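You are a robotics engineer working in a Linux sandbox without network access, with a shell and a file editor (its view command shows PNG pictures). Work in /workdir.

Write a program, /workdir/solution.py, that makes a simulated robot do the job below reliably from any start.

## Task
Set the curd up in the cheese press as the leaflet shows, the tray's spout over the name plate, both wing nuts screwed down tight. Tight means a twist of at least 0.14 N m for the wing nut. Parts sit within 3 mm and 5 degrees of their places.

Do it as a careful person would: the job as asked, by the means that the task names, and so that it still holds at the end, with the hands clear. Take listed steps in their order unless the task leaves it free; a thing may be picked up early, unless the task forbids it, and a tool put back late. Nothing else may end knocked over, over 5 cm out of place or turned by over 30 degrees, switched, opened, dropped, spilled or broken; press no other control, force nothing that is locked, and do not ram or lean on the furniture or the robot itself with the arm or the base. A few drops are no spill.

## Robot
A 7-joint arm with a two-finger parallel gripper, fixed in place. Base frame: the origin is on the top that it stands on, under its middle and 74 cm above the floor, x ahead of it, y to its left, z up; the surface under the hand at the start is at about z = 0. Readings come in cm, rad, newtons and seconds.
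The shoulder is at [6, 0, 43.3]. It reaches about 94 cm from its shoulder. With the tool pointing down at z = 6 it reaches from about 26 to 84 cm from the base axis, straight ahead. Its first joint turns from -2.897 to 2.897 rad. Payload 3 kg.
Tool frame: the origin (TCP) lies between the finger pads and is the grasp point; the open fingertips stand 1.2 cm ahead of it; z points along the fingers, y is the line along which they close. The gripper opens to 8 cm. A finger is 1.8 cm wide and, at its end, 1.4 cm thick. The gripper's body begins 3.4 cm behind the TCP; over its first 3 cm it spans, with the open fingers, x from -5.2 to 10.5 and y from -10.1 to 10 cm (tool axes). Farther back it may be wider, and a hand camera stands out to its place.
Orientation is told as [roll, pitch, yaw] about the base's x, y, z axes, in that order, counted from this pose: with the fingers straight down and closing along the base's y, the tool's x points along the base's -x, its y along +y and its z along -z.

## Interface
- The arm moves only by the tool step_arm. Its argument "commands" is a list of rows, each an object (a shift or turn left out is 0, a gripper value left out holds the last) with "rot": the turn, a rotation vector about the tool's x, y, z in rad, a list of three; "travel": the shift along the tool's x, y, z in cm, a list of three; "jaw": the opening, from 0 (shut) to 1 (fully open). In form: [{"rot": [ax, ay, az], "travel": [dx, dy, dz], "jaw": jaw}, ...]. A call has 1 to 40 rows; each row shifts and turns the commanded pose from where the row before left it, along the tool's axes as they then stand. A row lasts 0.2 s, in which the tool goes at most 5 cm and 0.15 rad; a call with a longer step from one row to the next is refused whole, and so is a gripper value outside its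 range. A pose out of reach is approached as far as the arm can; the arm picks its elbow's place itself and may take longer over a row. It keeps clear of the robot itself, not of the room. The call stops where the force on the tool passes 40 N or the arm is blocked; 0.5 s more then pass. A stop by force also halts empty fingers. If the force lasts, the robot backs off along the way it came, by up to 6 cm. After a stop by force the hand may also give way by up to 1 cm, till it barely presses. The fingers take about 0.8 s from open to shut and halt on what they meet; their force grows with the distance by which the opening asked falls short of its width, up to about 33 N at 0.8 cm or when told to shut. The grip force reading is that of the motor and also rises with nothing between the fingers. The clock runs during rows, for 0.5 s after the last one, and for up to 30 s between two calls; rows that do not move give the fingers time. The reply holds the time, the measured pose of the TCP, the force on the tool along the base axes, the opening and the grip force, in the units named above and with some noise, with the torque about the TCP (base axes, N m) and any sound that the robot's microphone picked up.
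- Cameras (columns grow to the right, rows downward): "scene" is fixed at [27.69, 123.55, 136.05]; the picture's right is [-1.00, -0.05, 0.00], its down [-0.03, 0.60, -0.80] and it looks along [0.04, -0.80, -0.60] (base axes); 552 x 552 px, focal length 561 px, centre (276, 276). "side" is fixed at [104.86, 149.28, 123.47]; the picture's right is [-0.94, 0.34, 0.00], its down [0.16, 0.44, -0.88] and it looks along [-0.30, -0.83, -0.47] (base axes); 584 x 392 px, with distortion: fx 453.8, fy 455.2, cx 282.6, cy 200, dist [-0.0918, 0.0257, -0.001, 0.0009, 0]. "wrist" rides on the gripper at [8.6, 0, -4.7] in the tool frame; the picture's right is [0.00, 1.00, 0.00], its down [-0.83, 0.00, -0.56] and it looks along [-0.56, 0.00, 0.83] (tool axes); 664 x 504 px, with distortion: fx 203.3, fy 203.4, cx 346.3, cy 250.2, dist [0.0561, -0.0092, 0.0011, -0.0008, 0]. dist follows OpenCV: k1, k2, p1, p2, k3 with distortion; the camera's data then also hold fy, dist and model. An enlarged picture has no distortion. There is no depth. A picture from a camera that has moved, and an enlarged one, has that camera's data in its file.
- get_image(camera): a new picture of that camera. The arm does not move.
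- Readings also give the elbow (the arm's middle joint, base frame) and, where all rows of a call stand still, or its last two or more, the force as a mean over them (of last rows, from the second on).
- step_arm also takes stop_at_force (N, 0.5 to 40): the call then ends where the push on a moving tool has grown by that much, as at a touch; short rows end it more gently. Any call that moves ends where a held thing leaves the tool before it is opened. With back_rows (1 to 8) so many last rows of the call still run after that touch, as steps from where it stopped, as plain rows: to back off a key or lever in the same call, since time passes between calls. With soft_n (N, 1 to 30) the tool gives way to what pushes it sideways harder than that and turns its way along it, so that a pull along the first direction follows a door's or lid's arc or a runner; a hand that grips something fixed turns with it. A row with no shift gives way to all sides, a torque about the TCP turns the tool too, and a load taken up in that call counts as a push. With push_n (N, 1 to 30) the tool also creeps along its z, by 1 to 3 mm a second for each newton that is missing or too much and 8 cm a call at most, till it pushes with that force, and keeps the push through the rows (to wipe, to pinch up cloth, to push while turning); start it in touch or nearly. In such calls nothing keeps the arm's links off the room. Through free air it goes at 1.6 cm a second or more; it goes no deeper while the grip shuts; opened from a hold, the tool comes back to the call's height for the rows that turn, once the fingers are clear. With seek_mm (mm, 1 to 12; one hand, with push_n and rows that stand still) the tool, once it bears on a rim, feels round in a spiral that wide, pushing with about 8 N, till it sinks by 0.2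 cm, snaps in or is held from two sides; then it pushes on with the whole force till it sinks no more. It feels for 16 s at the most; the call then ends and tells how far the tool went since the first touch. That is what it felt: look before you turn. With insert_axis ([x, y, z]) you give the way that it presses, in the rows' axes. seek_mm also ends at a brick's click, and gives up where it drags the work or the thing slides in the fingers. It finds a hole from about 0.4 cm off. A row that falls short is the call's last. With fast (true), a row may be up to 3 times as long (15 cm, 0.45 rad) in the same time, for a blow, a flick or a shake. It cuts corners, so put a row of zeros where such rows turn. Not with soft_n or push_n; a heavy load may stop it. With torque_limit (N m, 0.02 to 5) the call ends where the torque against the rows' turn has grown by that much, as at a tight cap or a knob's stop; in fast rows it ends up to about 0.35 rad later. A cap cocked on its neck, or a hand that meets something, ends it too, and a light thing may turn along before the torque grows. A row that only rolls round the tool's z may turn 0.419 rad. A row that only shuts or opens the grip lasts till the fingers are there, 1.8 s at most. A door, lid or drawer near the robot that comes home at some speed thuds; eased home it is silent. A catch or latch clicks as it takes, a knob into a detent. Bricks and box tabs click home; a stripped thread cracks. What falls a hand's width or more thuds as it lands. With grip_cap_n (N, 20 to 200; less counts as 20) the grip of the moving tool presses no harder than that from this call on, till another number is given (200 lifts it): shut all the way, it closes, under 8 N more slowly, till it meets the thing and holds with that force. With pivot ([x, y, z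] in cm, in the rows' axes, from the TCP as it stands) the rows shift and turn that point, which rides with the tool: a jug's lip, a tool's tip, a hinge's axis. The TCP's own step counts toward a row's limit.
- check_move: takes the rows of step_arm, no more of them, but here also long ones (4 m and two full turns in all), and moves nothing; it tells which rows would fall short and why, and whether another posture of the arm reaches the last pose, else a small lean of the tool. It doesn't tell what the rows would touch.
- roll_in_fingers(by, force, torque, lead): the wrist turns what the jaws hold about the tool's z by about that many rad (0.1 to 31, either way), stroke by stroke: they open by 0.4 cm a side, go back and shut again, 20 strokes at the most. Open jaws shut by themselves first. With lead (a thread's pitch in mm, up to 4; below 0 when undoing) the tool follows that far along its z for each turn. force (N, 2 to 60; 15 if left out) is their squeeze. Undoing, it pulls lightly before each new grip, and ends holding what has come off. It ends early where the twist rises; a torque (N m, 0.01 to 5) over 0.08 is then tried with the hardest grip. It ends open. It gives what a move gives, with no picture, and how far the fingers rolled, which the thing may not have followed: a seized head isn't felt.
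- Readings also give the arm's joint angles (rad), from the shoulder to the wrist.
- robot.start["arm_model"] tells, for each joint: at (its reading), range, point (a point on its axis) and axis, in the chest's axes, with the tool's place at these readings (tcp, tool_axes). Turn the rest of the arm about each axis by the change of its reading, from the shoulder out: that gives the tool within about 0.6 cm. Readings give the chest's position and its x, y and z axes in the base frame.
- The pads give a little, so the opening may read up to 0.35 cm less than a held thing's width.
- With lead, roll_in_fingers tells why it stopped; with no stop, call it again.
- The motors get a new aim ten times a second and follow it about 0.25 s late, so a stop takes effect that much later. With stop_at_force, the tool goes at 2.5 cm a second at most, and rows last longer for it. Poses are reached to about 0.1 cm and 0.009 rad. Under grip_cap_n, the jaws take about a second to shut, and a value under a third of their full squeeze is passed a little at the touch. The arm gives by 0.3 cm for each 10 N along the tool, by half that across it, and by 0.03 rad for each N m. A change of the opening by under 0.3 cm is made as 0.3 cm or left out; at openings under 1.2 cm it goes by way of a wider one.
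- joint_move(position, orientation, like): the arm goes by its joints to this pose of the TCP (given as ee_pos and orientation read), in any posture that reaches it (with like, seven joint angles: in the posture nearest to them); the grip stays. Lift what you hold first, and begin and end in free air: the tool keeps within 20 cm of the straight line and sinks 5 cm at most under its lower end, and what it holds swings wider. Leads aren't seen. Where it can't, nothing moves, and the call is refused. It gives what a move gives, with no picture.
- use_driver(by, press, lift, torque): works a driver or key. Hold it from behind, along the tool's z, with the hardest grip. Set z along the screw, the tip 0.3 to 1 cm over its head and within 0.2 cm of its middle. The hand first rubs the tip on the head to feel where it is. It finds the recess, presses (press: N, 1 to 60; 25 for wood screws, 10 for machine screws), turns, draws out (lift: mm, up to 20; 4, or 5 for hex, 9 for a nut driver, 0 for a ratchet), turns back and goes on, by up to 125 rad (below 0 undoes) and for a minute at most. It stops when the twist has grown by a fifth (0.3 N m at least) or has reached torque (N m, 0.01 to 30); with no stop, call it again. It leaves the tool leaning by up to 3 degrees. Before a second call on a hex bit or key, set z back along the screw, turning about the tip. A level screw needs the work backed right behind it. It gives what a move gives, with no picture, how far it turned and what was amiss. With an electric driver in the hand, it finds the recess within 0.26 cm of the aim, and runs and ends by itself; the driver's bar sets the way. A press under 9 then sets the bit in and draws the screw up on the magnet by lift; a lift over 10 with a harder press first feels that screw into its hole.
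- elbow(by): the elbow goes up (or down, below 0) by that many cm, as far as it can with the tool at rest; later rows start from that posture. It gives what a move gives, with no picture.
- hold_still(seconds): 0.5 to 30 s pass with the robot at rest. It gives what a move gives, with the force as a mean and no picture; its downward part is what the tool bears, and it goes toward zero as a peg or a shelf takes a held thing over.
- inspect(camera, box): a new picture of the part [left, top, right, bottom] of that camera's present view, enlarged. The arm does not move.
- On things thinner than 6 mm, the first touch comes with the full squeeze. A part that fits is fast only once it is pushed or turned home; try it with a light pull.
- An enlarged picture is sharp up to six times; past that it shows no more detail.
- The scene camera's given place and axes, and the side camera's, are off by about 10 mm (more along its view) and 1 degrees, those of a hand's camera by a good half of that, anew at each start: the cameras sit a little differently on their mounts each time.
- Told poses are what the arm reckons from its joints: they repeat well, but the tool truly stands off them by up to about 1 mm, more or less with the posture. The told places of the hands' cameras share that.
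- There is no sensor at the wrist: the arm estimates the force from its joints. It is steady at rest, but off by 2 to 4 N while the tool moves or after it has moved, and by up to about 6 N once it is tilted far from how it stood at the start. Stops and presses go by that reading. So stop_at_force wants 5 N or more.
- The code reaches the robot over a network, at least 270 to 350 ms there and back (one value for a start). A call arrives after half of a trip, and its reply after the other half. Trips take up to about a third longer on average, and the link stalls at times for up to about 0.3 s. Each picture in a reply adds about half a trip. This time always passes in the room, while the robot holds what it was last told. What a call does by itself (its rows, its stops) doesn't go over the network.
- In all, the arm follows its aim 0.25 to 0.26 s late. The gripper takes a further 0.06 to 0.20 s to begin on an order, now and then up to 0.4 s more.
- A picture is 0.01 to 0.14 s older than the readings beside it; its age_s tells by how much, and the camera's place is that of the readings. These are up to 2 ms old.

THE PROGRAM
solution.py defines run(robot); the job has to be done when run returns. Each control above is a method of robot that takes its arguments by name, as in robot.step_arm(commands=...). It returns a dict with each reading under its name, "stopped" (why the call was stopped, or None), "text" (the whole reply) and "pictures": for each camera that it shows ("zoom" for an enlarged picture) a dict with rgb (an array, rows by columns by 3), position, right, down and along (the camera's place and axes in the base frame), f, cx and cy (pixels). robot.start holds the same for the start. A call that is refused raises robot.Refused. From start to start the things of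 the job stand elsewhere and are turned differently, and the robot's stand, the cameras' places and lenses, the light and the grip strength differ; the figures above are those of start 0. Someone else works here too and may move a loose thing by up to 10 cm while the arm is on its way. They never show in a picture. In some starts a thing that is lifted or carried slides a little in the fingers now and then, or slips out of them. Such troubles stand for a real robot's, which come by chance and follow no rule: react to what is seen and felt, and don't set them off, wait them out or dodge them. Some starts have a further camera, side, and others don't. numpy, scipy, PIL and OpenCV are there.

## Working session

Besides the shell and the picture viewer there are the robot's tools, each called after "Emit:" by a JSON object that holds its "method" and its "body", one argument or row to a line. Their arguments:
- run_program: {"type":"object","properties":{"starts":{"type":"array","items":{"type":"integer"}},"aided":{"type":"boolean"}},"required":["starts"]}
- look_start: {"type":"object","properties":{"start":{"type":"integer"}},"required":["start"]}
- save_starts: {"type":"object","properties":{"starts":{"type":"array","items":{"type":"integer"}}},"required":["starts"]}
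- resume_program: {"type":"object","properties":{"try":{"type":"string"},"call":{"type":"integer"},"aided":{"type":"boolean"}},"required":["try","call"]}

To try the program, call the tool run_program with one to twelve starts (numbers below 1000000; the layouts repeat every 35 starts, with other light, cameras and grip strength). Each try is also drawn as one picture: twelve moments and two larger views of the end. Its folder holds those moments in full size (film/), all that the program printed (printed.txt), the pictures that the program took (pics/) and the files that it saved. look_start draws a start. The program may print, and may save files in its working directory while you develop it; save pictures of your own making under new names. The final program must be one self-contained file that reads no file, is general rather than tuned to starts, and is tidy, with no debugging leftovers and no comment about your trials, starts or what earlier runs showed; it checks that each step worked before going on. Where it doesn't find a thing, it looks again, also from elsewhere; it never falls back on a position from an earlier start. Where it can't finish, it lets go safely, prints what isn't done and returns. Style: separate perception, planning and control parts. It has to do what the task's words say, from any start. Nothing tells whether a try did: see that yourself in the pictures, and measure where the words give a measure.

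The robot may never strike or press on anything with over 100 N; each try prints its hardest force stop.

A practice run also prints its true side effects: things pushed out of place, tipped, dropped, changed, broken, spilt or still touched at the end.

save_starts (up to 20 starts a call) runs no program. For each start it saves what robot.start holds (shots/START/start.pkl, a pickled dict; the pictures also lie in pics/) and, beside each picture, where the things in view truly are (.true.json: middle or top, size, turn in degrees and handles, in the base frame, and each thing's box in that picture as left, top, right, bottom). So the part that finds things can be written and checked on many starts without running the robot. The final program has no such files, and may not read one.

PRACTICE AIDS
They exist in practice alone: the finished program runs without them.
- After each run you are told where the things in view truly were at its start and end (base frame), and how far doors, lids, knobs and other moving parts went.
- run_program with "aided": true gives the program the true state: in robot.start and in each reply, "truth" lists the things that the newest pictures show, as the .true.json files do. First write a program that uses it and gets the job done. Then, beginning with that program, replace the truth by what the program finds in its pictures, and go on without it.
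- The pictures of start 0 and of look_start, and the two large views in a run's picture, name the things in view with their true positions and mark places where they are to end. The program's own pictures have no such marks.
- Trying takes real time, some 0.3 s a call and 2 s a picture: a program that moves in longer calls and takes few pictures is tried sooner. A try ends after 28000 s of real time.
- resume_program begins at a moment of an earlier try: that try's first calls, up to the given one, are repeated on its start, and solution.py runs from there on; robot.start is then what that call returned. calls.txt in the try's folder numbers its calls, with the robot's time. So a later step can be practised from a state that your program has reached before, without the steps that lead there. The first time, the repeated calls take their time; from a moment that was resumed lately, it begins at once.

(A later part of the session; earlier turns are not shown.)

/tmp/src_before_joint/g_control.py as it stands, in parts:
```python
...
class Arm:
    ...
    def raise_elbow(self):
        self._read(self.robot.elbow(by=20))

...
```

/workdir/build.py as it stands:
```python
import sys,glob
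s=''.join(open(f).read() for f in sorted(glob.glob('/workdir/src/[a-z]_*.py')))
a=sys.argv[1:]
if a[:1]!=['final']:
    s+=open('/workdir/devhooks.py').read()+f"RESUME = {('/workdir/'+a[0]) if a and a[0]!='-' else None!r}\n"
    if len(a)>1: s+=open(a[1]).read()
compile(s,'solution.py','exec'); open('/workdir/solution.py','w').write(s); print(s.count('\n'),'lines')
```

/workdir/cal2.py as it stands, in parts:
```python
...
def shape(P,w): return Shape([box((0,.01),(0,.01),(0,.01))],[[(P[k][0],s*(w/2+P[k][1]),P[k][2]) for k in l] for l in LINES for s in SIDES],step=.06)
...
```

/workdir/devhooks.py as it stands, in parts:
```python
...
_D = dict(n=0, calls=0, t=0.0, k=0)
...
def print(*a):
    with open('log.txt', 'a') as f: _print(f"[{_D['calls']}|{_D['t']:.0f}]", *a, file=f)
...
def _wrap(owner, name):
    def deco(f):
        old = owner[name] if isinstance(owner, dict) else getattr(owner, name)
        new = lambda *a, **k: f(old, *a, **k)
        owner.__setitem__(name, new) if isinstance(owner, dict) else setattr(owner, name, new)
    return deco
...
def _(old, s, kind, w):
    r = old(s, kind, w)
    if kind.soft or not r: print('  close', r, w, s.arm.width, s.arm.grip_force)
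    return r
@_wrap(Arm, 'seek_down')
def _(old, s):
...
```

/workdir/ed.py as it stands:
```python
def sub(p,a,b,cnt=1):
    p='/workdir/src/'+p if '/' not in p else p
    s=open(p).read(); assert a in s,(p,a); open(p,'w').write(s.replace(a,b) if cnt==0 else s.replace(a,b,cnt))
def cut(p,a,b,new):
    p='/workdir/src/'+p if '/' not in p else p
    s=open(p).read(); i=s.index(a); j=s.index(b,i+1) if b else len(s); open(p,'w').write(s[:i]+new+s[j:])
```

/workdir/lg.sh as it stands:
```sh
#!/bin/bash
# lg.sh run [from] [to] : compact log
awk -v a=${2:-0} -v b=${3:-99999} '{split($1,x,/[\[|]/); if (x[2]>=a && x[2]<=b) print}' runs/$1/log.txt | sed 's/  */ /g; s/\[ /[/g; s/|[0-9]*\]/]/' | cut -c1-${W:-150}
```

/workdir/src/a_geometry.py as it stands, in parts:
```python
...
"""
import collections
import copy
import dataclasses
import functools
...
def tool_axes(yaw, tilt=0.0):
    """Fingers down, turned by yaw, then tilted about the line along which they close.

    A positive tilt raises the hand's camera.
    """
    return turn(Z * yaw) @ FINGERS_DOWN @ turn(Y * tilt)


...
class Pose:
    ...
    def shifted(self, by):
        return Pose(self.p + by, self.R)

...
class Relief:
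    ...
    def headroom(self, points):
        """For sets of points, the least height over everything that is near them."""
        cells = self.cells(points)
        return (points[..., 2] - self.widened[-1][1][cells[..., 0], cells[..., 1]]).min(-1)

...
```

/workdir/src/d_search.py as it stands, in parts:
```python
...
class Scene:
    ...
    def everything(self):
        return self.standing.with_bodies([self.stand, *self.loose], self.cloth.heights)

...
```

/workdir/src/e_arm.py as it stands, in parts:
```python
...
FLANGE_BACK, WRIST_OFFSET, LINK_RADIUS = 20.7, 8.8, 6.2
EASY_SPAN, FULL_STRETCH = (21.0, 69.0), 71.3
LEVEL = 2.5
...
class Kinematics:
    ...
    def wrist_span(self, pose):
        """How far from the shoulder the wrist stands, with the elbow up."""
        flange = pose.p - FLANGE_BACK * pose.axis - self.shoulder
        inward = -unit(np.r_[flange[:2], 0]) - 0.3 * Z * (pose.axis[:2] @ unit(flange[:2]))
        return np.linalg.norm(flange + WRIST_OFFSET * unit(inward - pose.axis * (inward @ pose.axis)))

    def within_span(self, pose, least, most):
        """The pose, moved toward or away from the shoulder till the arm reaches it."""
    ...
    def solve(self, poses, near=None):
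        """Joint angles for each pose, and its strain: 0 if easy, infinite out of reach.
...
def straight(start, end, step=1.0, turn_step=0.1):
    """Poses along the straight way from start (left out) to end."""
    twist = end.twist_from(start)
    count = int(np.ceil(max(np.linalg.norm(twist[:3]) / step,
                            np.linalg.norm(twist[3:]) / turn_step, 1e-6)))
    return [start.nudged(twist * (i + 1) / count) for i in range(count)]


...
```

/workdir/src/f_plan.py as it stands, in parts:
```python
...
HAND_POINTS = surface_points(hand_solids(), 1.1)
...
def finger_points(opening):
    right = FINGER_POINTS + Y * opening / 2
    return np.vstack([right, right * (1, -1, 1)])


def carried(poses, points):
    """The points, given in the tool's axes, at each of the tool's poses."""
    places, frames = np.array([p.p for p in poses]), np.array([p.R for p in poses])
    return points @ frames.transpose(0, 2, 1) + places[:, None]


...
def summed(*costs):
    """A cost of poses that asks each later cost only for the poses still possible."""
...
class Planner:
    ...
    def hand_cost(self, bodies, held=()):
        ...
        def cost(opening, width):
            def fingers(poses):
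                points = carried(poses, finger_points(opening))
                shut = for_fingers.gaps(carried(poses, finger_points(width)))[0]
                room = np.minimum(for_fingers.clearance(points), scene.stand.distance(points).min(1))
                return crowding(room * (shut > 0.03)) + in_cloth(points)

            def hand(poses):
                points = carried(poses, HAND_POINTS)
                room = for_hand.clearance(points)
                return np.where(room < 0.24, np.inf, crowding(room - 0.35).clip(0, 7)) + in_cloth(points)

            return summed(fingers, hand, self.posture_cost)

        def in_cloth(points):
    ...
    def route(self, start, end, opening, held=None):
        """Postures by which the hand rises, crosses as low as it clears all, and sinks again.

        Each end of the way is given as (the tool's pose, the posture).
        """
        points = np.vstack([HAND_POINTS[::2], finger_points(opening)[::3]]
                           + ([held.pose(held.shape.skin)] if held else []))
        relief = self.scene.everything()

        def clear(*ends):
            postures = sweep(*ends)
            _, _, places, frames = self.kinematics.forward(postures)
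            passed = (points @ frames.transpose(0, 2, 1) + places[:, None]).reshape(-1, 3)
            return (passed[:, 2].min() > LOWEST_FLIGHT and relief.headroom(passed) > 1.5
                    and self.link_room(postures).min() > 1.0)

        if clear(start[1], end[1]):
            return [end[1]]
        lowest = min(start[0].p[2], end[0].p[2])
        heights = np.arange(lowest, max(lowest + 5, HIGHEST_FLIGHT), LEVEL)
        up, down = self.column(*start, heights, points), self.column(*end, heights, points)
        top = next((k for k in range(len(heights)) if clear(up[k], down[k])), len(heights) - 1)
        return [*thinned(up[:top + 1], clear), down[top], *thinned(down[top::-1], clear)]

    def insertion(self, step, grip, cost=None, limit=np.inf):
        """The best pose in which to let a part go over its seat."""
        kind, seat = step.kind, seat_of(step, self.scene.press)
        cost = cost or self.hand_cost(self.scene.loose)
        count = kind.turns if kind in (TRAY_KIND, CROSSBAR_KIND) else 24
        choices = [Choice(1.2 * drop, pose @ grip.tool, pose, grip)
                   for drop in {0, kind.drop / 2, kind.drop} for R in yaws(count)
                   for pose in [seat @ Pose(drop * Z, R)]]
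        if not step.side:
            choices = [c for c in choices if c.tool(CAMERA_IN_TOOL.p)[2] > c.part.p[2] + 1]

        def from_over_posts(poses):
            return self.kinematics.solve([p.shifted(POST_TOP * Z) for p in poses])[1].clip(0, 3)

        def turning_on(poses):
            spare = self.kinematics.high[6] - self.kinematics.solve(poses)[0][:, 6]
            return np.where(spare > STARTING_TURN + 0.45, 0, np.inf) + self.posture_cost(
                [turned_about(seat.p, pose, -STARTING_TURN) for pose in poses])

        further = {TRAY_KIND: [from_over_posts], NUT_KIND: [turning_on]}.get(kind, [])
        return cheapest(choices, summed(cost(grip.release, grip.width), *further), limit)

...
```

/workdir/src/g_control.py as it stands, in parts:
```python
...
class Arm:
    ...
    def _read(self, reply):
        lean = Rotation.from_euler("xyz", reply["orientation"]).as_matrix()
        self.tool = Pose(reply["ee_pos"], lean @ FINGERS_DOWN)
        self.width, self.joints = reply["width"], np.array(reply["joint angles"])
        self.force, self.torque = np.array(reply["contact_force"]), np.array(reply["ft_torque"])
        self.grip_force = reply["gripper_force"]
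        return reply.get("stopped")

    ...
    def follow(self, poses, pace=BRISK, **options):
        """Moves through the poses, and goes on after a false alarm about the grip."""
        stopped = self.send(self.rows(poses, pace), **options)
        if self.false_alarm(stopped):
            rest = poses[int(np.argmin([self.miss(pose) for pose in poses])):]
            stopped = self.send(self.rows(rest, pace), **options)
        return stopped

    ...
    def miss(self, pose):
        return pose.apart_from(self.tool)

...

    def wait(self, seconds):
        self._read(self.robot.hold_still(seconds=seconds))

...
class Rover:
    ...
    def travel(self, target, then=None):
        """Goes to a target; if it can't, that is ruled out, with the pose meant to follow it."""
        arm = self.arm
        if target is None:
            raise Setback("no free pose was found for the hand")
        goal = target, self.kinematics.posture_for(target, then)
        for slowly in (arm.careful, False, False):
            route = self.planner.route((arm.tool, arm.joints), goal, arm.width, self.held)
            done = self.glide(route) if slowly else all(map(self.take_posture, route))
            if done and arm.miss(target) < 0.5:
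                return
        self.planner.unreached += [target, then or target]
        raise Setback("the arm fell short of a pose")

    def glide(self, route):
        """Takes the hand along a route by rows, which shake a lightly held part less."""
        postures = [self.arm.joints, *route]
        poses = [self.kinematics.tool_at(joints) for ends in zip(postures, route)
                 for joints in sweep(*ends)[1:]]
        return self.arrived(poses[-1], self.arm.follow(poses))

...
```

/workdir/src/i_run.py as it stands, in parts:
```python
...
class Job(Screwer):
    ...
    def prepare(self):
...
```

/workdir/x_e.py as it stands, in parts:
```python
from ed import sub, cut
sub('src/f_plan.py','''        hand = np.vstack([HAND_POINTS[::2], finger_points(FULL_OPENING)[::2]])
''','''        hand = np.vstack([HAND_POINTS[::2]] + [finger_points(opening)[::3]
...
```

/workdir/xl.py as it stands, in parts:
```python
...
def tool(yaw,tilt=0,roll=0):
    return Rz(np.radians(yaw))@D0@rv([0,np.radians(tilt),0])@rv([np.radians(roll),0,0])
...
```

```bash
cd /workdir; python3 - <<'EOF'
from ed import *
sub('./devhooks.py','''    if kind.soft or not r: print('  close', r, w, s.arm.width, s.arm.grip_force)''','''    if kind.soft or not r: print('  close', r, round(w, 2), s.arm.width, s.arm.grip_force, _D.get('steady') if kind.soft else '')''')
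sub('./devhooks.py','''@_wrap(Arm, 'seek_down')''','''@_wrap(Arm, 'steady_grip_force')
def _(old, s):
    a = s.width, s.grip_force; r = old(s); _D['steady'] = f'first {a} mean {r:.1f}'; return r
@_wrap(Arm, 'seek_down')''')
EOF
W=230 ./lg.sh 044_start78 785 900 | cut -c1-230 | sed 's/REFUSED joint_move it found no way there; nothing moved/REF/' | awk 'NR<22 || NR>58'
```

```text
[785] seat check washer: 0.76 off [-0.03 0.05 -0.02] tilt 0.3 ok
[785] STEP wing nut -1 cpu 264
[790] exam wing nut at [29.83 -8.17 2.09] axis [0.06 -1. -0. ] [0.82, 0.84]
[790] plan seat=False 2.0+0.4 tilt 16>17 lean 90 grip [0. 0.8 0.8] w 1.6 cpu 2
[805] hand 0.69 d [0.1 -0.04 -0. ] rot [-1.3 0.3 0.5] w 1.34
[808] REF [30.8 8.3 30.9] [1.9 0.77 -1.11 2.99 0.76 0.43 1.52] [2.83 1.03 -2.13 3. 0.62 1.06 1.51]
[810] REF [30.8 8.3 30.9] [2.36 0.91 -1.61 2.99 0.7 0.76 1.5 ] [2.83 1.03 -2.13 3. 0.62 1.06 1.51]
[811] REF [32.6 4.4 27.4] [2.36 0.91 -1.61 2.99 0.7 0.76 1.5 ] [2.6 0.96 -1.88 3. 0.66 0.9 1.51]
[812] REF [33.1 2.5 25.5] [2.36 0.91 -1.61 2.99 0.7 0.76 1.5 ] [2.48 0.93 -1.75 3. 0.68 0.82 1.51]
[814] REF [32.6 4.4 27.4] [2.58 0.73 -1.96 3.03 0.34 0.71 1.75] [2.6 0.96 -1.88 3. 0.66 0.9 1.51]
[815] REROUTE at [33.04 2.45 25.47] [2.58 0.72 -1.96 3.03 0.34 0.71 1.75] to [21.46 58.94 5.87] [1.3 0.93 0. 1.63 0.07 0.87 -2.98] miss 60.9
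[816] REF [33. 2.5 40.9] [2.58 0.72 -1.96 3.03 0.34 0.71 1.75] [2.72 1.08 -2.36 2.85 0.19 1.23 1.55]
[817] REF [34.3 2.2 32.7] [2.58 0.72 -1.96 3.03 0.34 0.71 1.75] [2.65 0.9 -2.16 2.94 0.27 0.97 1.65]
[818] REF [33.9 2.3 29. ] [2.58 0.72 -1.96 3.03 0.34 0.71 1.75] [2.61 0.81 -2.06 2.98 0.3 0.84 1.7 ]
[819] REROUTE at [33.04 2.48 25.59] [2.58 0.73 -1.97 3.03 0.34 0.71 1.75] to [21.46 58.94 5.87] [1.3 0.93 0. 1.63 0.07 0.87 -2.98] miss 60.9
[820] REF [33. 2.5 40.9] [2.58 0.73 -1.97 3.03 0.34 0.71 1.75] [2.72 1.08 -2.36 2.85 0.19 1.24 1.55]
[821] REF [34.3 2.3 32.8] [2.58 0.73 -1.97 3.03 0.34 0.71 1.75] [2.65 0.91 -2.16 2.94 0.27 0.97 1.65]
[822] REF [33.9 2.3 29. ] [2.58 0.73 -1.97 3.03 0.34 0.71 1.75] [2.62 0.82 -2.06 2.98 0.3 0.84 1.7 ]
[823] Setback with the wing nut: the arm fell short of a pose
[824] REF [33. 2.5 38.6] [2.58 0.73 -1.97 3.03 0.34 0.71 1.75] [2.72 1.06 -2.32 2.89 0.22 1.18 1.57]
[825] REF [33.9 2.2 31.8] [2.58 0.73 -1.97 3.03 0.34 0.71 1.75] [2.65 0.89 -2.14 2.96 0.28 0.95 1.66]
[875] UNLIKE [1.27 0.01 -0. 2.67 -0.86 0.56 -0.98] [0.9 0.01 0.36 2.67 -0.86 0.56 -0.98] [20.76, 38.19, 23.16]
[878] press [33.97 36.44 -0.04] -89.83 0.55
[882] seat check wing nut: 0.02 off [-0.04 -0.09 -0.55] tilt 0.3 ok
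[894] SURVEY ['win[29. 9.]', 'win[3. -19.]']
[898] exam wing nut at [29.2 9.14 2.08] axis [-0.89 -0.46 -0.01] [0.8, 0.76]
[898] plan seat=False 3.3+0.6 tilt 40>38 lean 12 grip [0.22 0.68 1.6 ] w 4.1 cpu 3
```

```bash
cd /workdir; python3 - <<'EOF'
from ed import *
sub('src/f_plan.py','''def carried(poses, points):''','''def hand_points(opening, held):
    return np.vstack([HAND_POINTS[::2], finger_points(opening)[::3]]
                     + ([held.pose(held.shape.skin)] if held else []))


def carried(poses, points):''')
sub('src/f_plan.py','''        points = np.vstack([HAND_POINTS[::2], finger_points(opening)[::3]]
                           + ([held.pose(held.shape.skin)] if held else []))
        relief = self.scene.everything()

        def clear(*ends):''','''        points, relief = hand_points(opening, held), self.scene.everything()

        def clear(*ends):''')
sub('src/f_plan.py','''    def insertion(self, step''','''    def unfolded(self, pose, opening, held=None):
        """The pose moved outward, for a cramped arm, as far as the hand keeps clear."""
        way = straight(pose, self.kinematics.within_span(pose, ROOMY_SPAN, FULL_STRETCH))
        room = self.scene.everything().headroom(carried(way, hand_points(opening, held)))
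        return [pose, *way][np.argmin(np.r_[room > 1, False])]

    def insertion(self, step''')
sub('src/f_plan.py','''            return summed(fingers, hand, self.posture_cost)
''','''            return summed(fingers, hand, self.posture_cost, rising)

        def rising(poses):
            """Close to the shoulder, the arm may be unable to fold enough to lift the hand."""
            strain = np.zeros(len(poses))
            near = [k for k, p in enumerate(poses) if self.kinematics.wrist_span(p) < ROOMY_SPAN]
            if near:
                strain[near] = self.kinematics.solve([poses[k].shifted(5 * Z) for k in near])[1]
            return 0.5 * strain.clip(0, 8)
''')
sub('src/e_arm.py','EASY_SPAN, FULL_STRETCH = (21.0, 69.0), 71.3','EASY_SPAN, ROOMY_SPAN, FULL_STRETCH = (21.0, 69.0), 30.0, 71.3')
sub('src/g_control.py','''            if done and arm.miss(target) < 0.5:
                return
''','''            if done and arm.miss(target) < 0.5:
                return
            if abs(arm.joints[2]) > 1.0:
                self.unfold()
''')
sub('src/g_control.py','''    def glide(self, route):''','''    def unfold(self):
        """Brings the elbow of a cramped arm up again."""
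        arm = self.arm
        arm.follow([self.planner.unfolded(arm.tool, arm.width, self.held)], 2.0)
        arm.raise_elbow()

    def glide(self, route):''')
sub('src/g_control.py','''    def wait(self, seconds):''','''    def raise_elbow(self):
        with contextlib.suppress(self.robot.Refused):
            self._read(self.robot.elbow(by=25))

    def wait(self, seconds):''')
sub('src/a_geometry.py','import collections\n','import collections\nimport contextlib\n')
EOF
sed -n 795,816p runs/044_start78/calls.txt; grep -c REFUSED <(W=50 ./lg.sh 044_start78 0 815); cat > x_a.py <<'EOF'
def _run(s):
    s.prepare(); a = s.arm
    print(a.tool.p, a.joints, s.kinematics.wrist_span(a.tool))
    s.unfold(); print(_D['text'][:200])
    print(a.tool.p, a.joints, s.kinematics.wrist_span(a.tool))
    s.travel(Pose([21.46, 58.94, 25], tool_axes(2.5))); print(a.tool.p, a.joints)
Job.run = _run
Job.withdraw = lambda s: None
EOF
cp runs/044_start78/state_785.pkl runs/044_start78/state_809.pkl; python3 build.py runs/044_start78/state_809.pkl x_a.py
```

```text
795 1711.8 s joint_move
796 1713.3 s joint_move
797 1713.7 s check_move
798 1714.1 s inspect
799 1715.7 s step_arm
800 1718.2 s step_arm
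801 1720.0 s step_arm
802 1726.1 s step_arm
803 1727.5 s step_arm
804 1729.0 s step_arm
805 1729.3 s inspect
806 1734.2 s joint_move
807 1736.9 s joint_move
808 1739.2 s joint_move
809 1742.0 s step_arm
810 1743.4 s step_arm
811 1745.7 s step_arm
812 1748.0 s step_arm
813 1751.8 s step_arm
814 1754.1 s step_arm
815 1756.5 s step_arm
816 1760.5 s step_arm
5
3103 lines
```

```bash
cd /workdir && ls && wc -l src/* && python3 build.py && ls runs | tail -5
```

```text
__pycache__
ba.py
build.py
cal1.pkl
cal1.py
cal2.py
cal3.pkl
cal3.py
col.pkl
dev.py
devhooks.py
dl.py
dv.py
e1.py
e2.py
e3.py
e4.py
ed.py
gt.py
kin_test.py
lg.sh
meas1.py
meas2.py
meas3.py
meas4.py
meas5.py
mock.py
mont.py
mounts.pkl
pics
runs
shots
show.py
solution.py
src
start0
summ.py
t1.py
t10.py
t11.py
t12.py
t13.py
t14.py
t15.py
t16.py
t17.py
t18.py
t19.py
t2.py
t20.py
t21.py
t22.py
t23.py
t24.py
t25.py
t26.py
t27.py
t3.py
t4.py
t5.py
t6.py
t7.py
t8.py
t9.py
tri_f.py
truth.py
worlds.pkl
x_a.py
x_c.py
x_curd.py
x_e.py
x_r.py
x_screw.py
xl.py
xl2.py
xl3.py
   380 src/a_geometry.py
   162 src/b_shapes.py
   201 src/b_z_kinds.py
   209 src/c_view.py
   441 src/d_search.py
   149 src/e_arm.py
   463 src/f_plan.py
   365 src/g_control.py
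   305 src/h_job.py
   101 src/h_screw.py
   144 src/i_run.py
  2920 total
3095 lines
044_start79
044_start80
044_start81
044_start82
045_start78
```

```bash
cd /workdir && cat src/a_geometry.py src/b_shapes.py
```

```text
"""Sets the curd up in the cheese press as the leaflet shows.

Lengths are in cm and angles in rad. The file has five parts: geometry, the shapes
of the things, perception, planning and control.
"""
import collections
import contextlib
import copy
import dataclasses
import functools
import itertools

import cv2
import numpy as np
from scipy import ndimage
from scipy.spatial import ConvexHull
from scipy.spatial.transform import Rotation

# ======================================================================================
# Geometry
# ======================================================================================

X, Y, Z = np.eye(3)
DEG = np.pi / 180
FINGERS_DOWN = np.diag([-1.0, 1.0, -1.0])


def unit(v):
    v = np.asarray(v, float)
    return v / np.maximum(np.linalg.norm(v, axis=-1, keepdims=True), 1e-12)


def turn(rotvec):
    return cv2.Rodrigues(np.asarray(rotvec, float))[0]


def rotvec(matrix):
    return Rotation.from_matrix(matrix).as_rotvec()


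def angle(a, b):
    return float(np.arctan2(np.linalg.norm(np.cross(a, b)), np.dot(a, b)))


def swing(a, b):
    """The smallest rotation that takes direction a to direction b."""
    axis = np.cross(a, b)
    if np.linalg.norm(axis) < 1e-9:
        axis = np.cross(a, X if abs(a[0]) < 0.9 else Y)
    return turn(unit(axis) * angle(a, b))


def heading(R):
    return np.arctan2(R[1, 0], R[0, 0])


def tool_axes(yaw, tilt=0.0):
    """Fingers down, turned by yaw, then tilted about the line along which they close.

    A positive tilt raises the hand's camera.
    """
    return turn(Z * yaw) @ FINGERS_DOWN @ turn(Y * tilt)


def yaws(count, whole=2 * np.pi):
    return np.array([turn(Z * whole * k / count) for k in range(count)])


class Pose:
    def __init__(self, p=(0.0, 0.0, 0.0), R=None):
        self.p = np.array(p, float)
        self.R = np.eye(3) if R is None else np.array(R, float)

    def __matmul__(self, other):
        return Pose(self.p + self.R @ other.p, self.R @ other.R)

    def __call__(self, points):
        return np.asarray(points, float) @ self.R.T + self.p

    def local(self, points):
        return (np.asarray(points, float) - self.p) @ self.R

    def inv(self):
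        return Pose(-self.p @ self.R, self.R.T)

    def shifted(self, by):
        return Pose(self.p + by, self.R)

    def nudged(self, twist):
        """Shifted by twist[:3] and turned about its own origin by twist[3:] (outer axes)."""
        return Pose(self.p + twist[:3], turn(twist[3:]) @ self.R)

    def twist_from(self, other):
        return np.r_[self.p - other.p, rotvec(self.R @ other.R.T)]

    def apart_from(self, other):
        """How far off another pose is, with a turn counted by what it does 8 cm away."""
        twist = self.twist_from(other)
        return max(np.linalg.norm(twist[:3]), 8 * np.linalg.norm(twist[3:]))

    @property
    def axis(self):
        return self.R[:, 2]


class Tube:
    """An upright cylinder, with a bore if one is given."""

    def __init__(self, radius, bottom, top, bore=0.0, at=(0.0, 0.0)):
        self.radius, self.bottom, self.top, self.bore = radius, bottom, top, bore
        self.at = np.array(at, float)
        a = np.linspace(0, 2 * np.pi, 24, endpoint=False)
        rim = self.at + radius * np.c_[np.cos(a), np.sin(a)]
        self.corners = np.vstack([np.c_[rim, np.full(len(a), z)] for z in (bottom, top)])

    def distance(self, points):
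        r = np.linalg.norm(points[..., :2] - self.at, axis=-1)
        side = np.maximum(r - self.radius, self.bore - r) if self.bore else r - self.radius
        end = np.maximum(points[..., 2] - self.top, self.bottom - points[..., 2])
        outside = np.hypot(np.maximum(side, 0), np.maximum(end, 0))
        return outside + np.minimum(np.maximum(side, end), 0)

    def entry(self, points, ray, skin):
        """How many lengths of each ray lie between its point and the solid under its skin."""
        dz = np.where(np.abs(ray[:, 2]) < 1e-9, 1e-9, ray[:, 2])
        t0, t1 = (self.bottom + skin - points[:, 2]) / dz, (self.top - skin - points[:, 2]) / dz
        enter, leave = self._crossing(points, ray, self.radius - skin)
        enter = np.maximum(np.maximum(enter, np.minimum(t0, t1)), 0)
        leave = np.minimum(leave, np.maximum(t0, t1))
        if self.bore:
            bore_in, bore_out = self._crossing(points, ray, self.bore + skin)
            enter = np.where((bore_in <= enter) & (enter < bore_out), bore_out, enter)
        return np.where(enter < leave, enter, np.inf)

    def _crossing(self, points, ray, radius):
        q = points[:, :2] - self.at
        a = (ray[:, :2] ** 2).sum(1) + 1e-12
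        b = (q * ray[:, :2]).sum(1)
        root = np.sqrt(np.maximum(b * b - a * ((q ** 2).sum(1) - radius ** 2), 0))
        return (-b - root) / a, (-b + root) / a


class Hull:
    """The convex body spanned by some corners."""

    def __init__(self, corners):
        self.corners = np.array(corners, float)
        self.planes = np.unique(ConvexHull(self.corners).equations.round(6), axis=0)

    def distance(self, points):
        return (points @ self.planes[:, :3].T + self.planes[:, 3]).max(-1)

    def entry(self, points, ray, skin):
        height = points @ self.planes[:, :3].T + self.planes[:, 3] + skin
        rate = ray @ self.planes[:, :3].T
        rate = np.where(np.abs(rate) < 1e-9, 1e-9, rate)
        t = -height / rate
        enter = np.maximum(np.where(rate < 0, t, 0).max(1), 0)
        return np.where(enter < np.where(rate > 0, t, np.inf).min(1), enter, np.inf)


def box(xs, ys, zs):
    return Hull(list(itertools.product(xs, ys, zs)))


def loop(corners):
    return list(zip(corners, list(corners[1:]) + [corners[0]]))


def rectangle(half_x, half_y, z):
    return loop([(-half_x, -half_y, z), (half_x, -half_y, z),
                 (half_x, half_y, z), (-half_x, half_y, z)])


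def surface_points(solids, spacing):
    points = []
    for solid in solids:
        hull = ConvexHull(solid.corners)
        for a, b, c in hull.points[hull.simplices]:
            n = int(np.ceil(max(np.linalg.norm(e) for e in (b - a, c - b, a - c)) / spacing))
            i, j = np.triu_indices(n + 1)
            points.append(a + np.outer(i / n, b - a) + np.outer(1 - j / n, c - a))
    points = np.vstack(points)
    points = points[np.unique((points / spacing).round(), axis=0, return_index=True)[1]]
    return np.vstack([points] + [solid.corners for solid in solids])


class Shape:
    """A thing's solid pieces, and the edges by which a picture shows it.

    lines are pairs of ends; rings are (radius, z, x, y); walls are upright cylinders
    (radius, bottom, top, x, y), whose outline depends on where they are seen from.
    A coil has no steady edges, and is known by the outline of its colour alone.
    The edges of a soft thing may lie as far as play off their places.
    """

    def __init__(self, solids, lines=(), rings=(), walls=(), step=0.2, coil=False, play=0.0):
        self.solids, self.step, self.coil, self.play = solids, step, coil, play
        points, tangents = [np.zeros((0, 3))], [np.zeros((0, 3))]
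        for a, b in np.array(lines, float).reshape(-1, 2, 3):
            shares = self._shares(np.linalg.norm(b - a))
            points.append(a + shares[:, None] * (b - a))
            tangents.append(np.tile(unit(b - a), (len(shares), 1)))
        for radius, z, x, y in rings:
            a = 2 * np.pi * self._shares(2 * np.pi * radius, least=12)
            points.append(np.c_[x + radius * np.cos(a), y + radius * np.sin(a), z + 0 * a])
            tangents.append(np.c_[-np.sin(a), np.cos(a), 0 * a])
        self.points, self.tangents = np.vstack(points), np.vstack(tangents)
        self.walls = np.array([(x, y, bottom + share * (top - bottom), radius, side)
                               for radius, bottom, top, x, y in walls for side in (-1, 1)
                               for share in self._shares(top - bottom)]).reshape(-1, 5)
        self.corners = np.vstack([s.corners for s in solids])
        self.middle = (self.corners.min(0) + self.corners.max(0)) / 2
        self.reach = np.linalg.norm(self.corners - self.middle, axis=1).max()

    def _shares(self, length, least=1):
        count = max(least, int(round(length / self.step)))
        return (np.arange(count) + 0.5) / count

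    def distance(self, points):
        return np.min([s.distance(points) for s in self.solids], axis=0)

    def entry(self, points, rays, skin=0.015):
        return np.min([s.entry(points, rays, skin) for s in self.solids], axis=0)

    def filling(self):
        """Points spread through the solids."""
        low, high = self.corners.min(0), self.corners.max(0)
        points = np.random.default_rng(0).uniform(low, high, (2000, 3))
        return points[self.distance(points) < -0.08][:40]

    def skin(self):
        """Points spread over the solids."""
        return surface_points(self.solids, 0.8)

    def edges(self, eyes, every=1):
        """For each eye: points along the edges, their directions, and which of them it sees."""
        walls, count = self.walls[::every], len(eyes)
        toward = eyes[:, None, :2] - walls[:, :2]
        a = np.arctan2(toward[..., 1], toward[..., 0]) + walls[:, 4] * np.arccos(np.minimum(
            walls[:, 3] / np.maximum(np.linalg.norm(toward, axis=-1), 1e-6), 1))
        outline = walls[:, :3] + walls[:, 3:4] * np.stack([np.cos(a), np.sin(a), 0 * a], -1)
        points = np.concatenate([np.tile(self.points[::every], (count, 1, 1)), outline], 1)
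        tangents = np.vstack([self.tangents[::every], np.tile(Z, (len(walls), 1))])
        flat, rays = points.reshape(-1, 3), (eyes[:, None] - points).reshape(-1, 3)
        seen = self.entry(flat, rays) > 1
        if self.coil:
            seen &= self.entry(flat, -rays) > 1
        return points, tangents, seen.reshape(count, -1)


class Squashed(Shape):
    """A soft shape, narrowed along its y to some share of its width."""

    def __init__(self, whole, share):
        self.__dict__.update(whole.__dict__)
        self.whole, self.scale, self.play = whole, np.array([1, share, 1]), whole.play / 2

    def distance(self, points):
        return self.whole.distance(points / self.scale)

    def entry(self, points, rays, skin=0.015):
        return self.whole.entry(points / self.scale, rays / self.scale, skin)

    def edges(self, eyes, every=1):
        points, tangents, seen = self.whole.edges(eyes / self.scale, every)
        return points * self.scale, tangents * self.scale, seen


class Body:
    """A shape at a pose."""

    def __init__(self, shape, pose):
        self.shape, self.pose = shape, pose

    @property
    def middle(self):
        return self.pose(self.shape.middle)

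    def distance(self, points):
        return self.shape.distance(self.pose.local(points))

    def hides(self, points, eye, skin=-0.03):
        points = self.pose.local(points)
        return self.shape.entry(points, self.pose.local(eye) - points, skin) < 1

    @property
    def corners(self):
        return self.pose(self.shape.corners)

    def placed(self, pose):
        body = copy.copy(self)
        body.pose = pose
        return body

    def turned(self, rotation):
        """The body turned about its middle (outer axes)."""
        R = rotation @ self.pose.R
        return self.placed(Pose(self.middle - R @ self.shape.middle, R))


class Relief:
    """How high things stand over the table, as a grid round a centre."""

    CELL, HALF = 0.125, (480, 420)

    def __init__(self, centre):
        self.centre = centre
        self.heights = np.zeros((2 * self.HALF[0], 2 * self.HALF[1]), np.float32)

    def with_bodies(self, bodies, heights=0.0):
        relief = Relief(self.centre)
        np.maximum(self.heights, heights, out=relief.heights)
        for body in bodies:
            for solid in body.shape.solids:
                corners = body.pose(solid.corners)
                cells = self.cells(corners)
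                low, high = np.maximum(cells.min(0) - 1, 0), cells.max(0) + 2
                window = relief.heights[low[0]:high[0], low[1]:high[1]]
                above = self.places(np.argwhere(np.ones(window.shape)) + low, 60.0)
                down = np.tile(-body.pose.R[2], (len(above), 1))
                top = 60.0 - solid.entry(body.pose.local(above), down, 0.0)
                np.maximum(window, top.reshape(window.shape), out=window)
        return relief

    def cells(self, points):
        cells = self.centre.local(points)[..., :2] / self.CELL + self.HALF
        return np.clip(cells, 0, np.array(self.heights.shape) - 1).astype(np.int32)

    def places(self, cells, z):
        local = (cells + 0.5 - self.HALF) * self.CELL
        return self.centre(np.concatenate([local, np.full_like(local[..., :1], z)], -1))

    def under(self, points):
        cells = self.cells(points)
        return self.heights[cells[..., 0], cells[..., 1]]

    def landing(self, origin, ray, over):
        """Where a downward ray first comes within over of the top."""
        points = origin + np.arange(4, 150, 0.2)[:, None] * ray
        return points[np.argmax(points[:, 2] - over <= self.under(points))]

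    def widened(self):
        """(margin, heights) with everything grown sideways by rising margins."""
        levels, heights = [(0.0, self.heights)], self.heights
        for step in range(1, 13):
            kernel = cv2.MORPH_RECT if step % 2 else cv2.MORPH_CROSS
            heights = cv2.dilate(heights, cv2.getStructuringElement(kernel, (3, 3)))
            if step in (1, 2, 4, 7, 12):
                levels.append((step * self.CELL, heights))
        return levels

    def gaps(self, points):
        """For sets of points, the least height over each widened top."""
        index = self.cells(points) @ np.array([self.heights.shape[1], 1], np.int32)
        return [(points[..., 2] - heights.take(index)).min(-1) for _, heights in self.widened]

    def headroom(self, points):
        """For sets of points, the least height over everything that is near them."""
        cells = self.cells(points)
        return (points[..., 2] - self.widened[-1][1][cells[..., 0], cells[..., 1]]).min(-1)

    def clearance(self, points):
        """How far sets of points keep from everything. Room underneath counts double."""
        margins = [margin for margin, _ in self.widened]
        least = [np.maximum(margin, 2 * gap)
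                 for margin, gap in zip([-np.inf] + margins, self.gaps(points))]
        return np.minimum(np.min(least, axis=0), margins[-1])


def around(place, radius):
    return place + radius * np.vstack([np.eye(3), -np.eye(3)])


def padded(body, margin):
    """The body's corners, moved out from its middle by a margin."""
    return body.corners + margin * unit(body.corners - body.middle)

# ======================================================================================
# The shapes of the things. A part's origin is the middle of its underside, z its axis.
# The press's origin is on the table under its middle, x toward a post, the name plate
# at -y.
# ======================================================================================

SIDES = (-1, 1)
BOARD_TOP, BED_TOP, RAIL_TOP = 1.2, 3.6, 2.0
POST_X, POST_RADIUS, POST_TOP, THREAD_FOOT = 8.5, 0.395, 18.3, 15.4
THREAD_PITCH = 0.125


def round_part(radius, height, bore=0.0, mouth=0.0, step=0.1):
    rings = [(r, z, 0, 0) for r in (radius, mouth) if r for z in (0, height)]
    return Shape([Tube(radius, 0, height, bore)], rings=rings,
                 walls=[(radius, 0, height, 0, 0)], step=step)


def tray_shapes():
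    """The whole tray, and the tray as its spout alone shows it."""
    out, inner, high, gap, lip, end, low, floor = 5.0, 4.72, 2.18, 0.79, 1.1, 7.4, 1.7, 0.45
    solids = [box((-out, out), (-out, out), (0, floor)), box((-out, out), (inner, out), (0, high)),
              Tube(4.2, 0, 0.78, 3.85), box((-lip, lip), (-end, -out), (0, floor))]
    spout, walls = [((-gap, -end, floor), (gap, -end, floor))], []
    for s in SIDES:
        solids += [box((s * inner, s * out), (-out, out), (0, high)),
                   box((s * gap, s * out), (-out, -inner), (0, high)),
                   box((s * gap, s * lip), (-end, -out), (0, low))]
        spout += [((s * w, -out, z), (s * w, -end, z))
                  for w, z in ((gap, low), (lip, low), (gap, floor))]
        for w in (out, inner):
            walls += [((0, w, high), (s * w, w, high)), ((s * w, w, high), (s * w, -w, high)),
                      ((s * w, -w, high), (s * gap, -w, high))]
    rings = [(3.76, 0.64, 0, 0), (3.92, 0.8, 0, 0), (4.24, 0.8, 0, 0)]
    return Shape(solids, walls + spout, rings, step=0.25), Shape(solids, spout, step=0.12)


def crossbar_shape():
    half, high, boss = 1.2, 1.4, 1.4
    solids = [box((-7.6, 7.6), (-half, half), (0.05, high - 0.05))]
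    solids += [Tube(boss, 0, high, 0.46, (s * POST_X, 0)) for s in SIDES]
    lines = [((-7.6, s * half, z), (7.6, s * half, z)) for s in SIDES for z in (0.07, high - 0.07)]
    rings = [(r, z, s * POST_X, 0) for s in SIDES for r in (boss, 0.54) for z in (0, high)]
    return Shape(solids, lines, rings, [(boss, 0, high, s * POST_X, 0) for s in SIDES])


def wing_nut_shape():
    radius, high, half = 0.825, 1.2, 0.178
    wing = [(0.7, 0.2), (1.5, 0.5), (2.1, 1.4), (2.0, 2.1), (1.3, 2.1), (0.7, 1.25)]
    solids, lines = [Tube(radius, 0, high, 0.42)], []
    for s in SIDES:
        solids.append(Hull([(s * x, t * half, z) for x, z in wing for t in SIDES]))
        lines += [((s * a[0], t * half, a[1]), (s * b[0], t * half, b[1]))
                  for a, b in zip(wing, wing[1:]) for t in SIDES]
        lines += [((s * x, -half, z), (s * x, half, z)) for x, z in wing[1:5]]
    rings = [(r, z, 0, 0) for r in (radius, 0.48) for z in (0, high)]
    return Shape(solids, lines, rings, [(radius, 0, high, 0, 0)], step=0.08)


def press_shape():
    out, inner, rim = 5.7, 5.07, 4.11
    solids = [box((-11, 11), (-6.5, 6.5), (BOARD_TOP, BED_TOP - 0.1))]
    for s in SIDES:
        solids += [box((-out, out), (s * inner, s * out), (BED_TOP - 0.1, rim - 0.1)),
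                   box((s * inner, s * out), (-out, out), (BED_TOP - 0.1, rim - 0.1)),
                   Tube(POST_RADIUS, BED_TOP, POST_TOP - 0.1, at=(s * POST_X, 0)),
                   Tube(0.95, BED_TOP, BED_TOP + 0.8, at=(s * POST_X, 0))]
    lines = (rectangle(out, out, rim) + rectangle(5.27, 5.27, rim) + rectangle(out, out, BED_TOP)
             + rectangle(inner, inner, BED_TOP) + rectangle(10.92, 6.42, BED_TOP - 0.08))
    walls = [(POST_RADIUS, BED_TOP + 1.2, POST_TOP - 0.2, s * POST_X, 0) for s in SIDES]
    rings = [(POST_RADIUS, THREAD_FOOT, s * POST_X, 0) for s in SIDES]
    return Shape(solids, lines, rings, walls, step=0.3)


def post_tips(xs):
    return Shape([Tube(POST_RADIUS, -9, -0.13, at=(x, 0)) for x in xs],
                 rings=[(r, z, x, 0) for x in xs
                        for r, z in ((0.29, 0), (POST_RADIUS, THREAD_FOOT - POST_TOP))],
                 walls=[(POST_RADIUS, -1.3, -0.2, x, 0) for x in xs], step=0.05)


def board_shape():
    solids = [box((-34, 34), (-18, 14), (0, BOARD_TOP)),
              box((14.5, 26.5), (0, 2), (BOARD_TOP, RAIL_TOP))]
    solids += [Tube(0.36, BOARD_TOP, 2.5, at=(x, 9)) for x in (16, 22)]
    corners = [(-33.95, -17.95), (33.95, -17.95), (33.95, 13.95), (-33.95, 13.95)]
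    return Shape(solids, loop([(x, y, BOARD_TOP) for x, y in corners]), step=1.0)


def leaflet_shape():
    """A card that leans back from its foot, the middle of which is the origin."""
    face = [(-21, 0, 0), (21, 0, 0), (21, 9.6, 26.5), (-21, 9.6, 26.5)]
    return Shape([Hull(face + [(-21, 19.3, 0), (21, 19.3, 0)])], loop(face), step=1.0)


TRAY, SPOUT = tray_shapes()
CURD = Shape([Tube(2.9, 0.3, 4.5), Tube(2.6, 0, 4.8)], walls=[(2.9, 0.3, 4.5, 0, 0)],
             rings=[(2.9, 0.3, 0, 0), (2.9, 4.5, 0, 0), (2.59, 4.8, 0, 0)], play=0.25)
MOULD = round_part(3.695, 6.6, bore=3.22, mouth=3.35, step=0.25)
FOLLOWER = Shape([Tube(3.08, 0.17, 1.0), Tube(2.9, 0, 1.0), Tube(0.8, 1.0, 3.1)],
                 rings=[(3.08, 0.17, 0, 0), (3.08, 1.0, 0, 0), (0.8, 1.0, 0, 0), (0.6, 3.2, 0, 0)],
                 walls=[(3.08, 0.17, 1.0, 0, 0), (0.8, 1.0, 3.0, 0, 0)], step=0.15)
BLOCK = round_part(1.895, 2.8, bore=0.86, mouth=0.93)
CROSSBAR = crossbar_shape()
SPRING = Shape([Tube(0.79, 0.1, 2.7), Tube(0.68, 0, 2.8)], walls=[(0.79, 0.2, 2.6, 0, 0)],
               rings=[(0.79, 0.07, 0, 0), (0.79, 2.73, 0, 0)], step=0.08, coil=True)
WASHER = round_part(1.2, 0.5, bore=0.44, mouth=0.53, step=0.08)
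WING_NUT = wing_nut_shape()
PRESS = press_shape()
POST_TIP, POST_PAIR = post_tips([0]), post_tips([-POST_X, POST_X])
BOARD = board_shape()
LEAFLET = leaflet_shape()
KEPT_FREE = Shape([Tube(9, 0, 2)])
ROBOT_STAND = Shape([box((-30, 14.7), (-13.1, 21.7), (6.4, 10)), Tube(8.5, 10, 50, at=(6, 0))])

FINGERTIP_Z, FULL_OPENING, PAD_MIDDLE = 1.2, 8.0, (0.0, 0.0, 0.35)


def finger_solids(opening):
    solids = []
    for s in SIDES:
        y = s * opening / 2
        pad = [(x, y + s * d, z) for d in (0, 1.4) for w, z in ((0.89, -0.47), (0.89, 0.95),
                                                                 (0.65, FINGERTIP_Z))
               for x in (-w, w)]
        shank = [(x, y + s * d, z) for w, ds, z in ((0.89, (0.8, 1.4), -0.45),
                                                    (1.05, (1.9, 2.6), -2.3))
                 for x in (-w, w) for d in ds]
        root = box((-1.05, 1.05), (y + s * 1.2, y + s * 2.6), (-3.5, -2.3))
        solids += [Hull(pad), Hull(shank), root]
    return solids


def hand_solids():
    lens = Pose([8.85, 0, -6.35], turn(Y * -34 * DEG))
    return [Hull([(x, y, z) for w, z in ((1.9, -3.4), (2.4, -10.5))
                  for x in (-w, w) for y in (-10.2, 10.2)]
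                 + [(x, y, -10.5) for x in (-3.1, 3.1) for y in (-7, 7)]),
            box((-5.25, -2.0), (-1.75, 1.75), (-8.1, -4.4)),
            Hull(lens(list(itertools.product((-1.25, 1.25), repeat=3)))),
            Hull([(x, y, z + d) for x, z in ((2.5, -10), (8, -7))
                  for y in (-0.6, 0.6) for d in (-0.7, 0.7)]),
            Tube(3.3, -10.5, -8.8), Tube(4.6, -27, -10.3),
            box((-3.1, 3.1), (-10, 10), (-15.5, -10.3))]


@functools.lru_cache(maxsize=None)
def hand_shape(opening):
    return Shape(finger_solids(opening) + hand_solids()[:2])


def open_fingers_shape(sides):
    """The edges that the hand's camera sees of the fully open fingers."""
    edges = [((0.849, 0.963, -0.38), (0.839, 0.968, 0.95)), ((0.8, 0.823, -0.489), (-0.9, 0.821, -0.49)),
             ((0.847, 1.461, -0.39), (0.832, 1.457, 0.95)), ((0.695, 0.15, 1.178), (0.72, 1.25, 1.174)),
             ((-0.935, 0.1, -0.434), (-0.941, 0.72, -0.447)), ((0.826, 0.1, -0.439), (0.834, 0.75, -0.447)),
             ((-0.951, 0.855, -0.565), (-1.056, 1.574, -1.809)),
             ((0.848, 1.566, -0.444), (1.004, 2.231, -1.683)),
             ((0.865, 0.851, -0.56), (0.953, 1.588, -1.807))]
    cores = [box((-0.7, 0.7), (s * 4.1, s * 5.3), (-0.3, 1.0)) for s in sides]
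    return Shape(cores, [(np.array(e) + 4 * Y) * (1, s, 1) for e in edges for s in sides], step=0.06)
```

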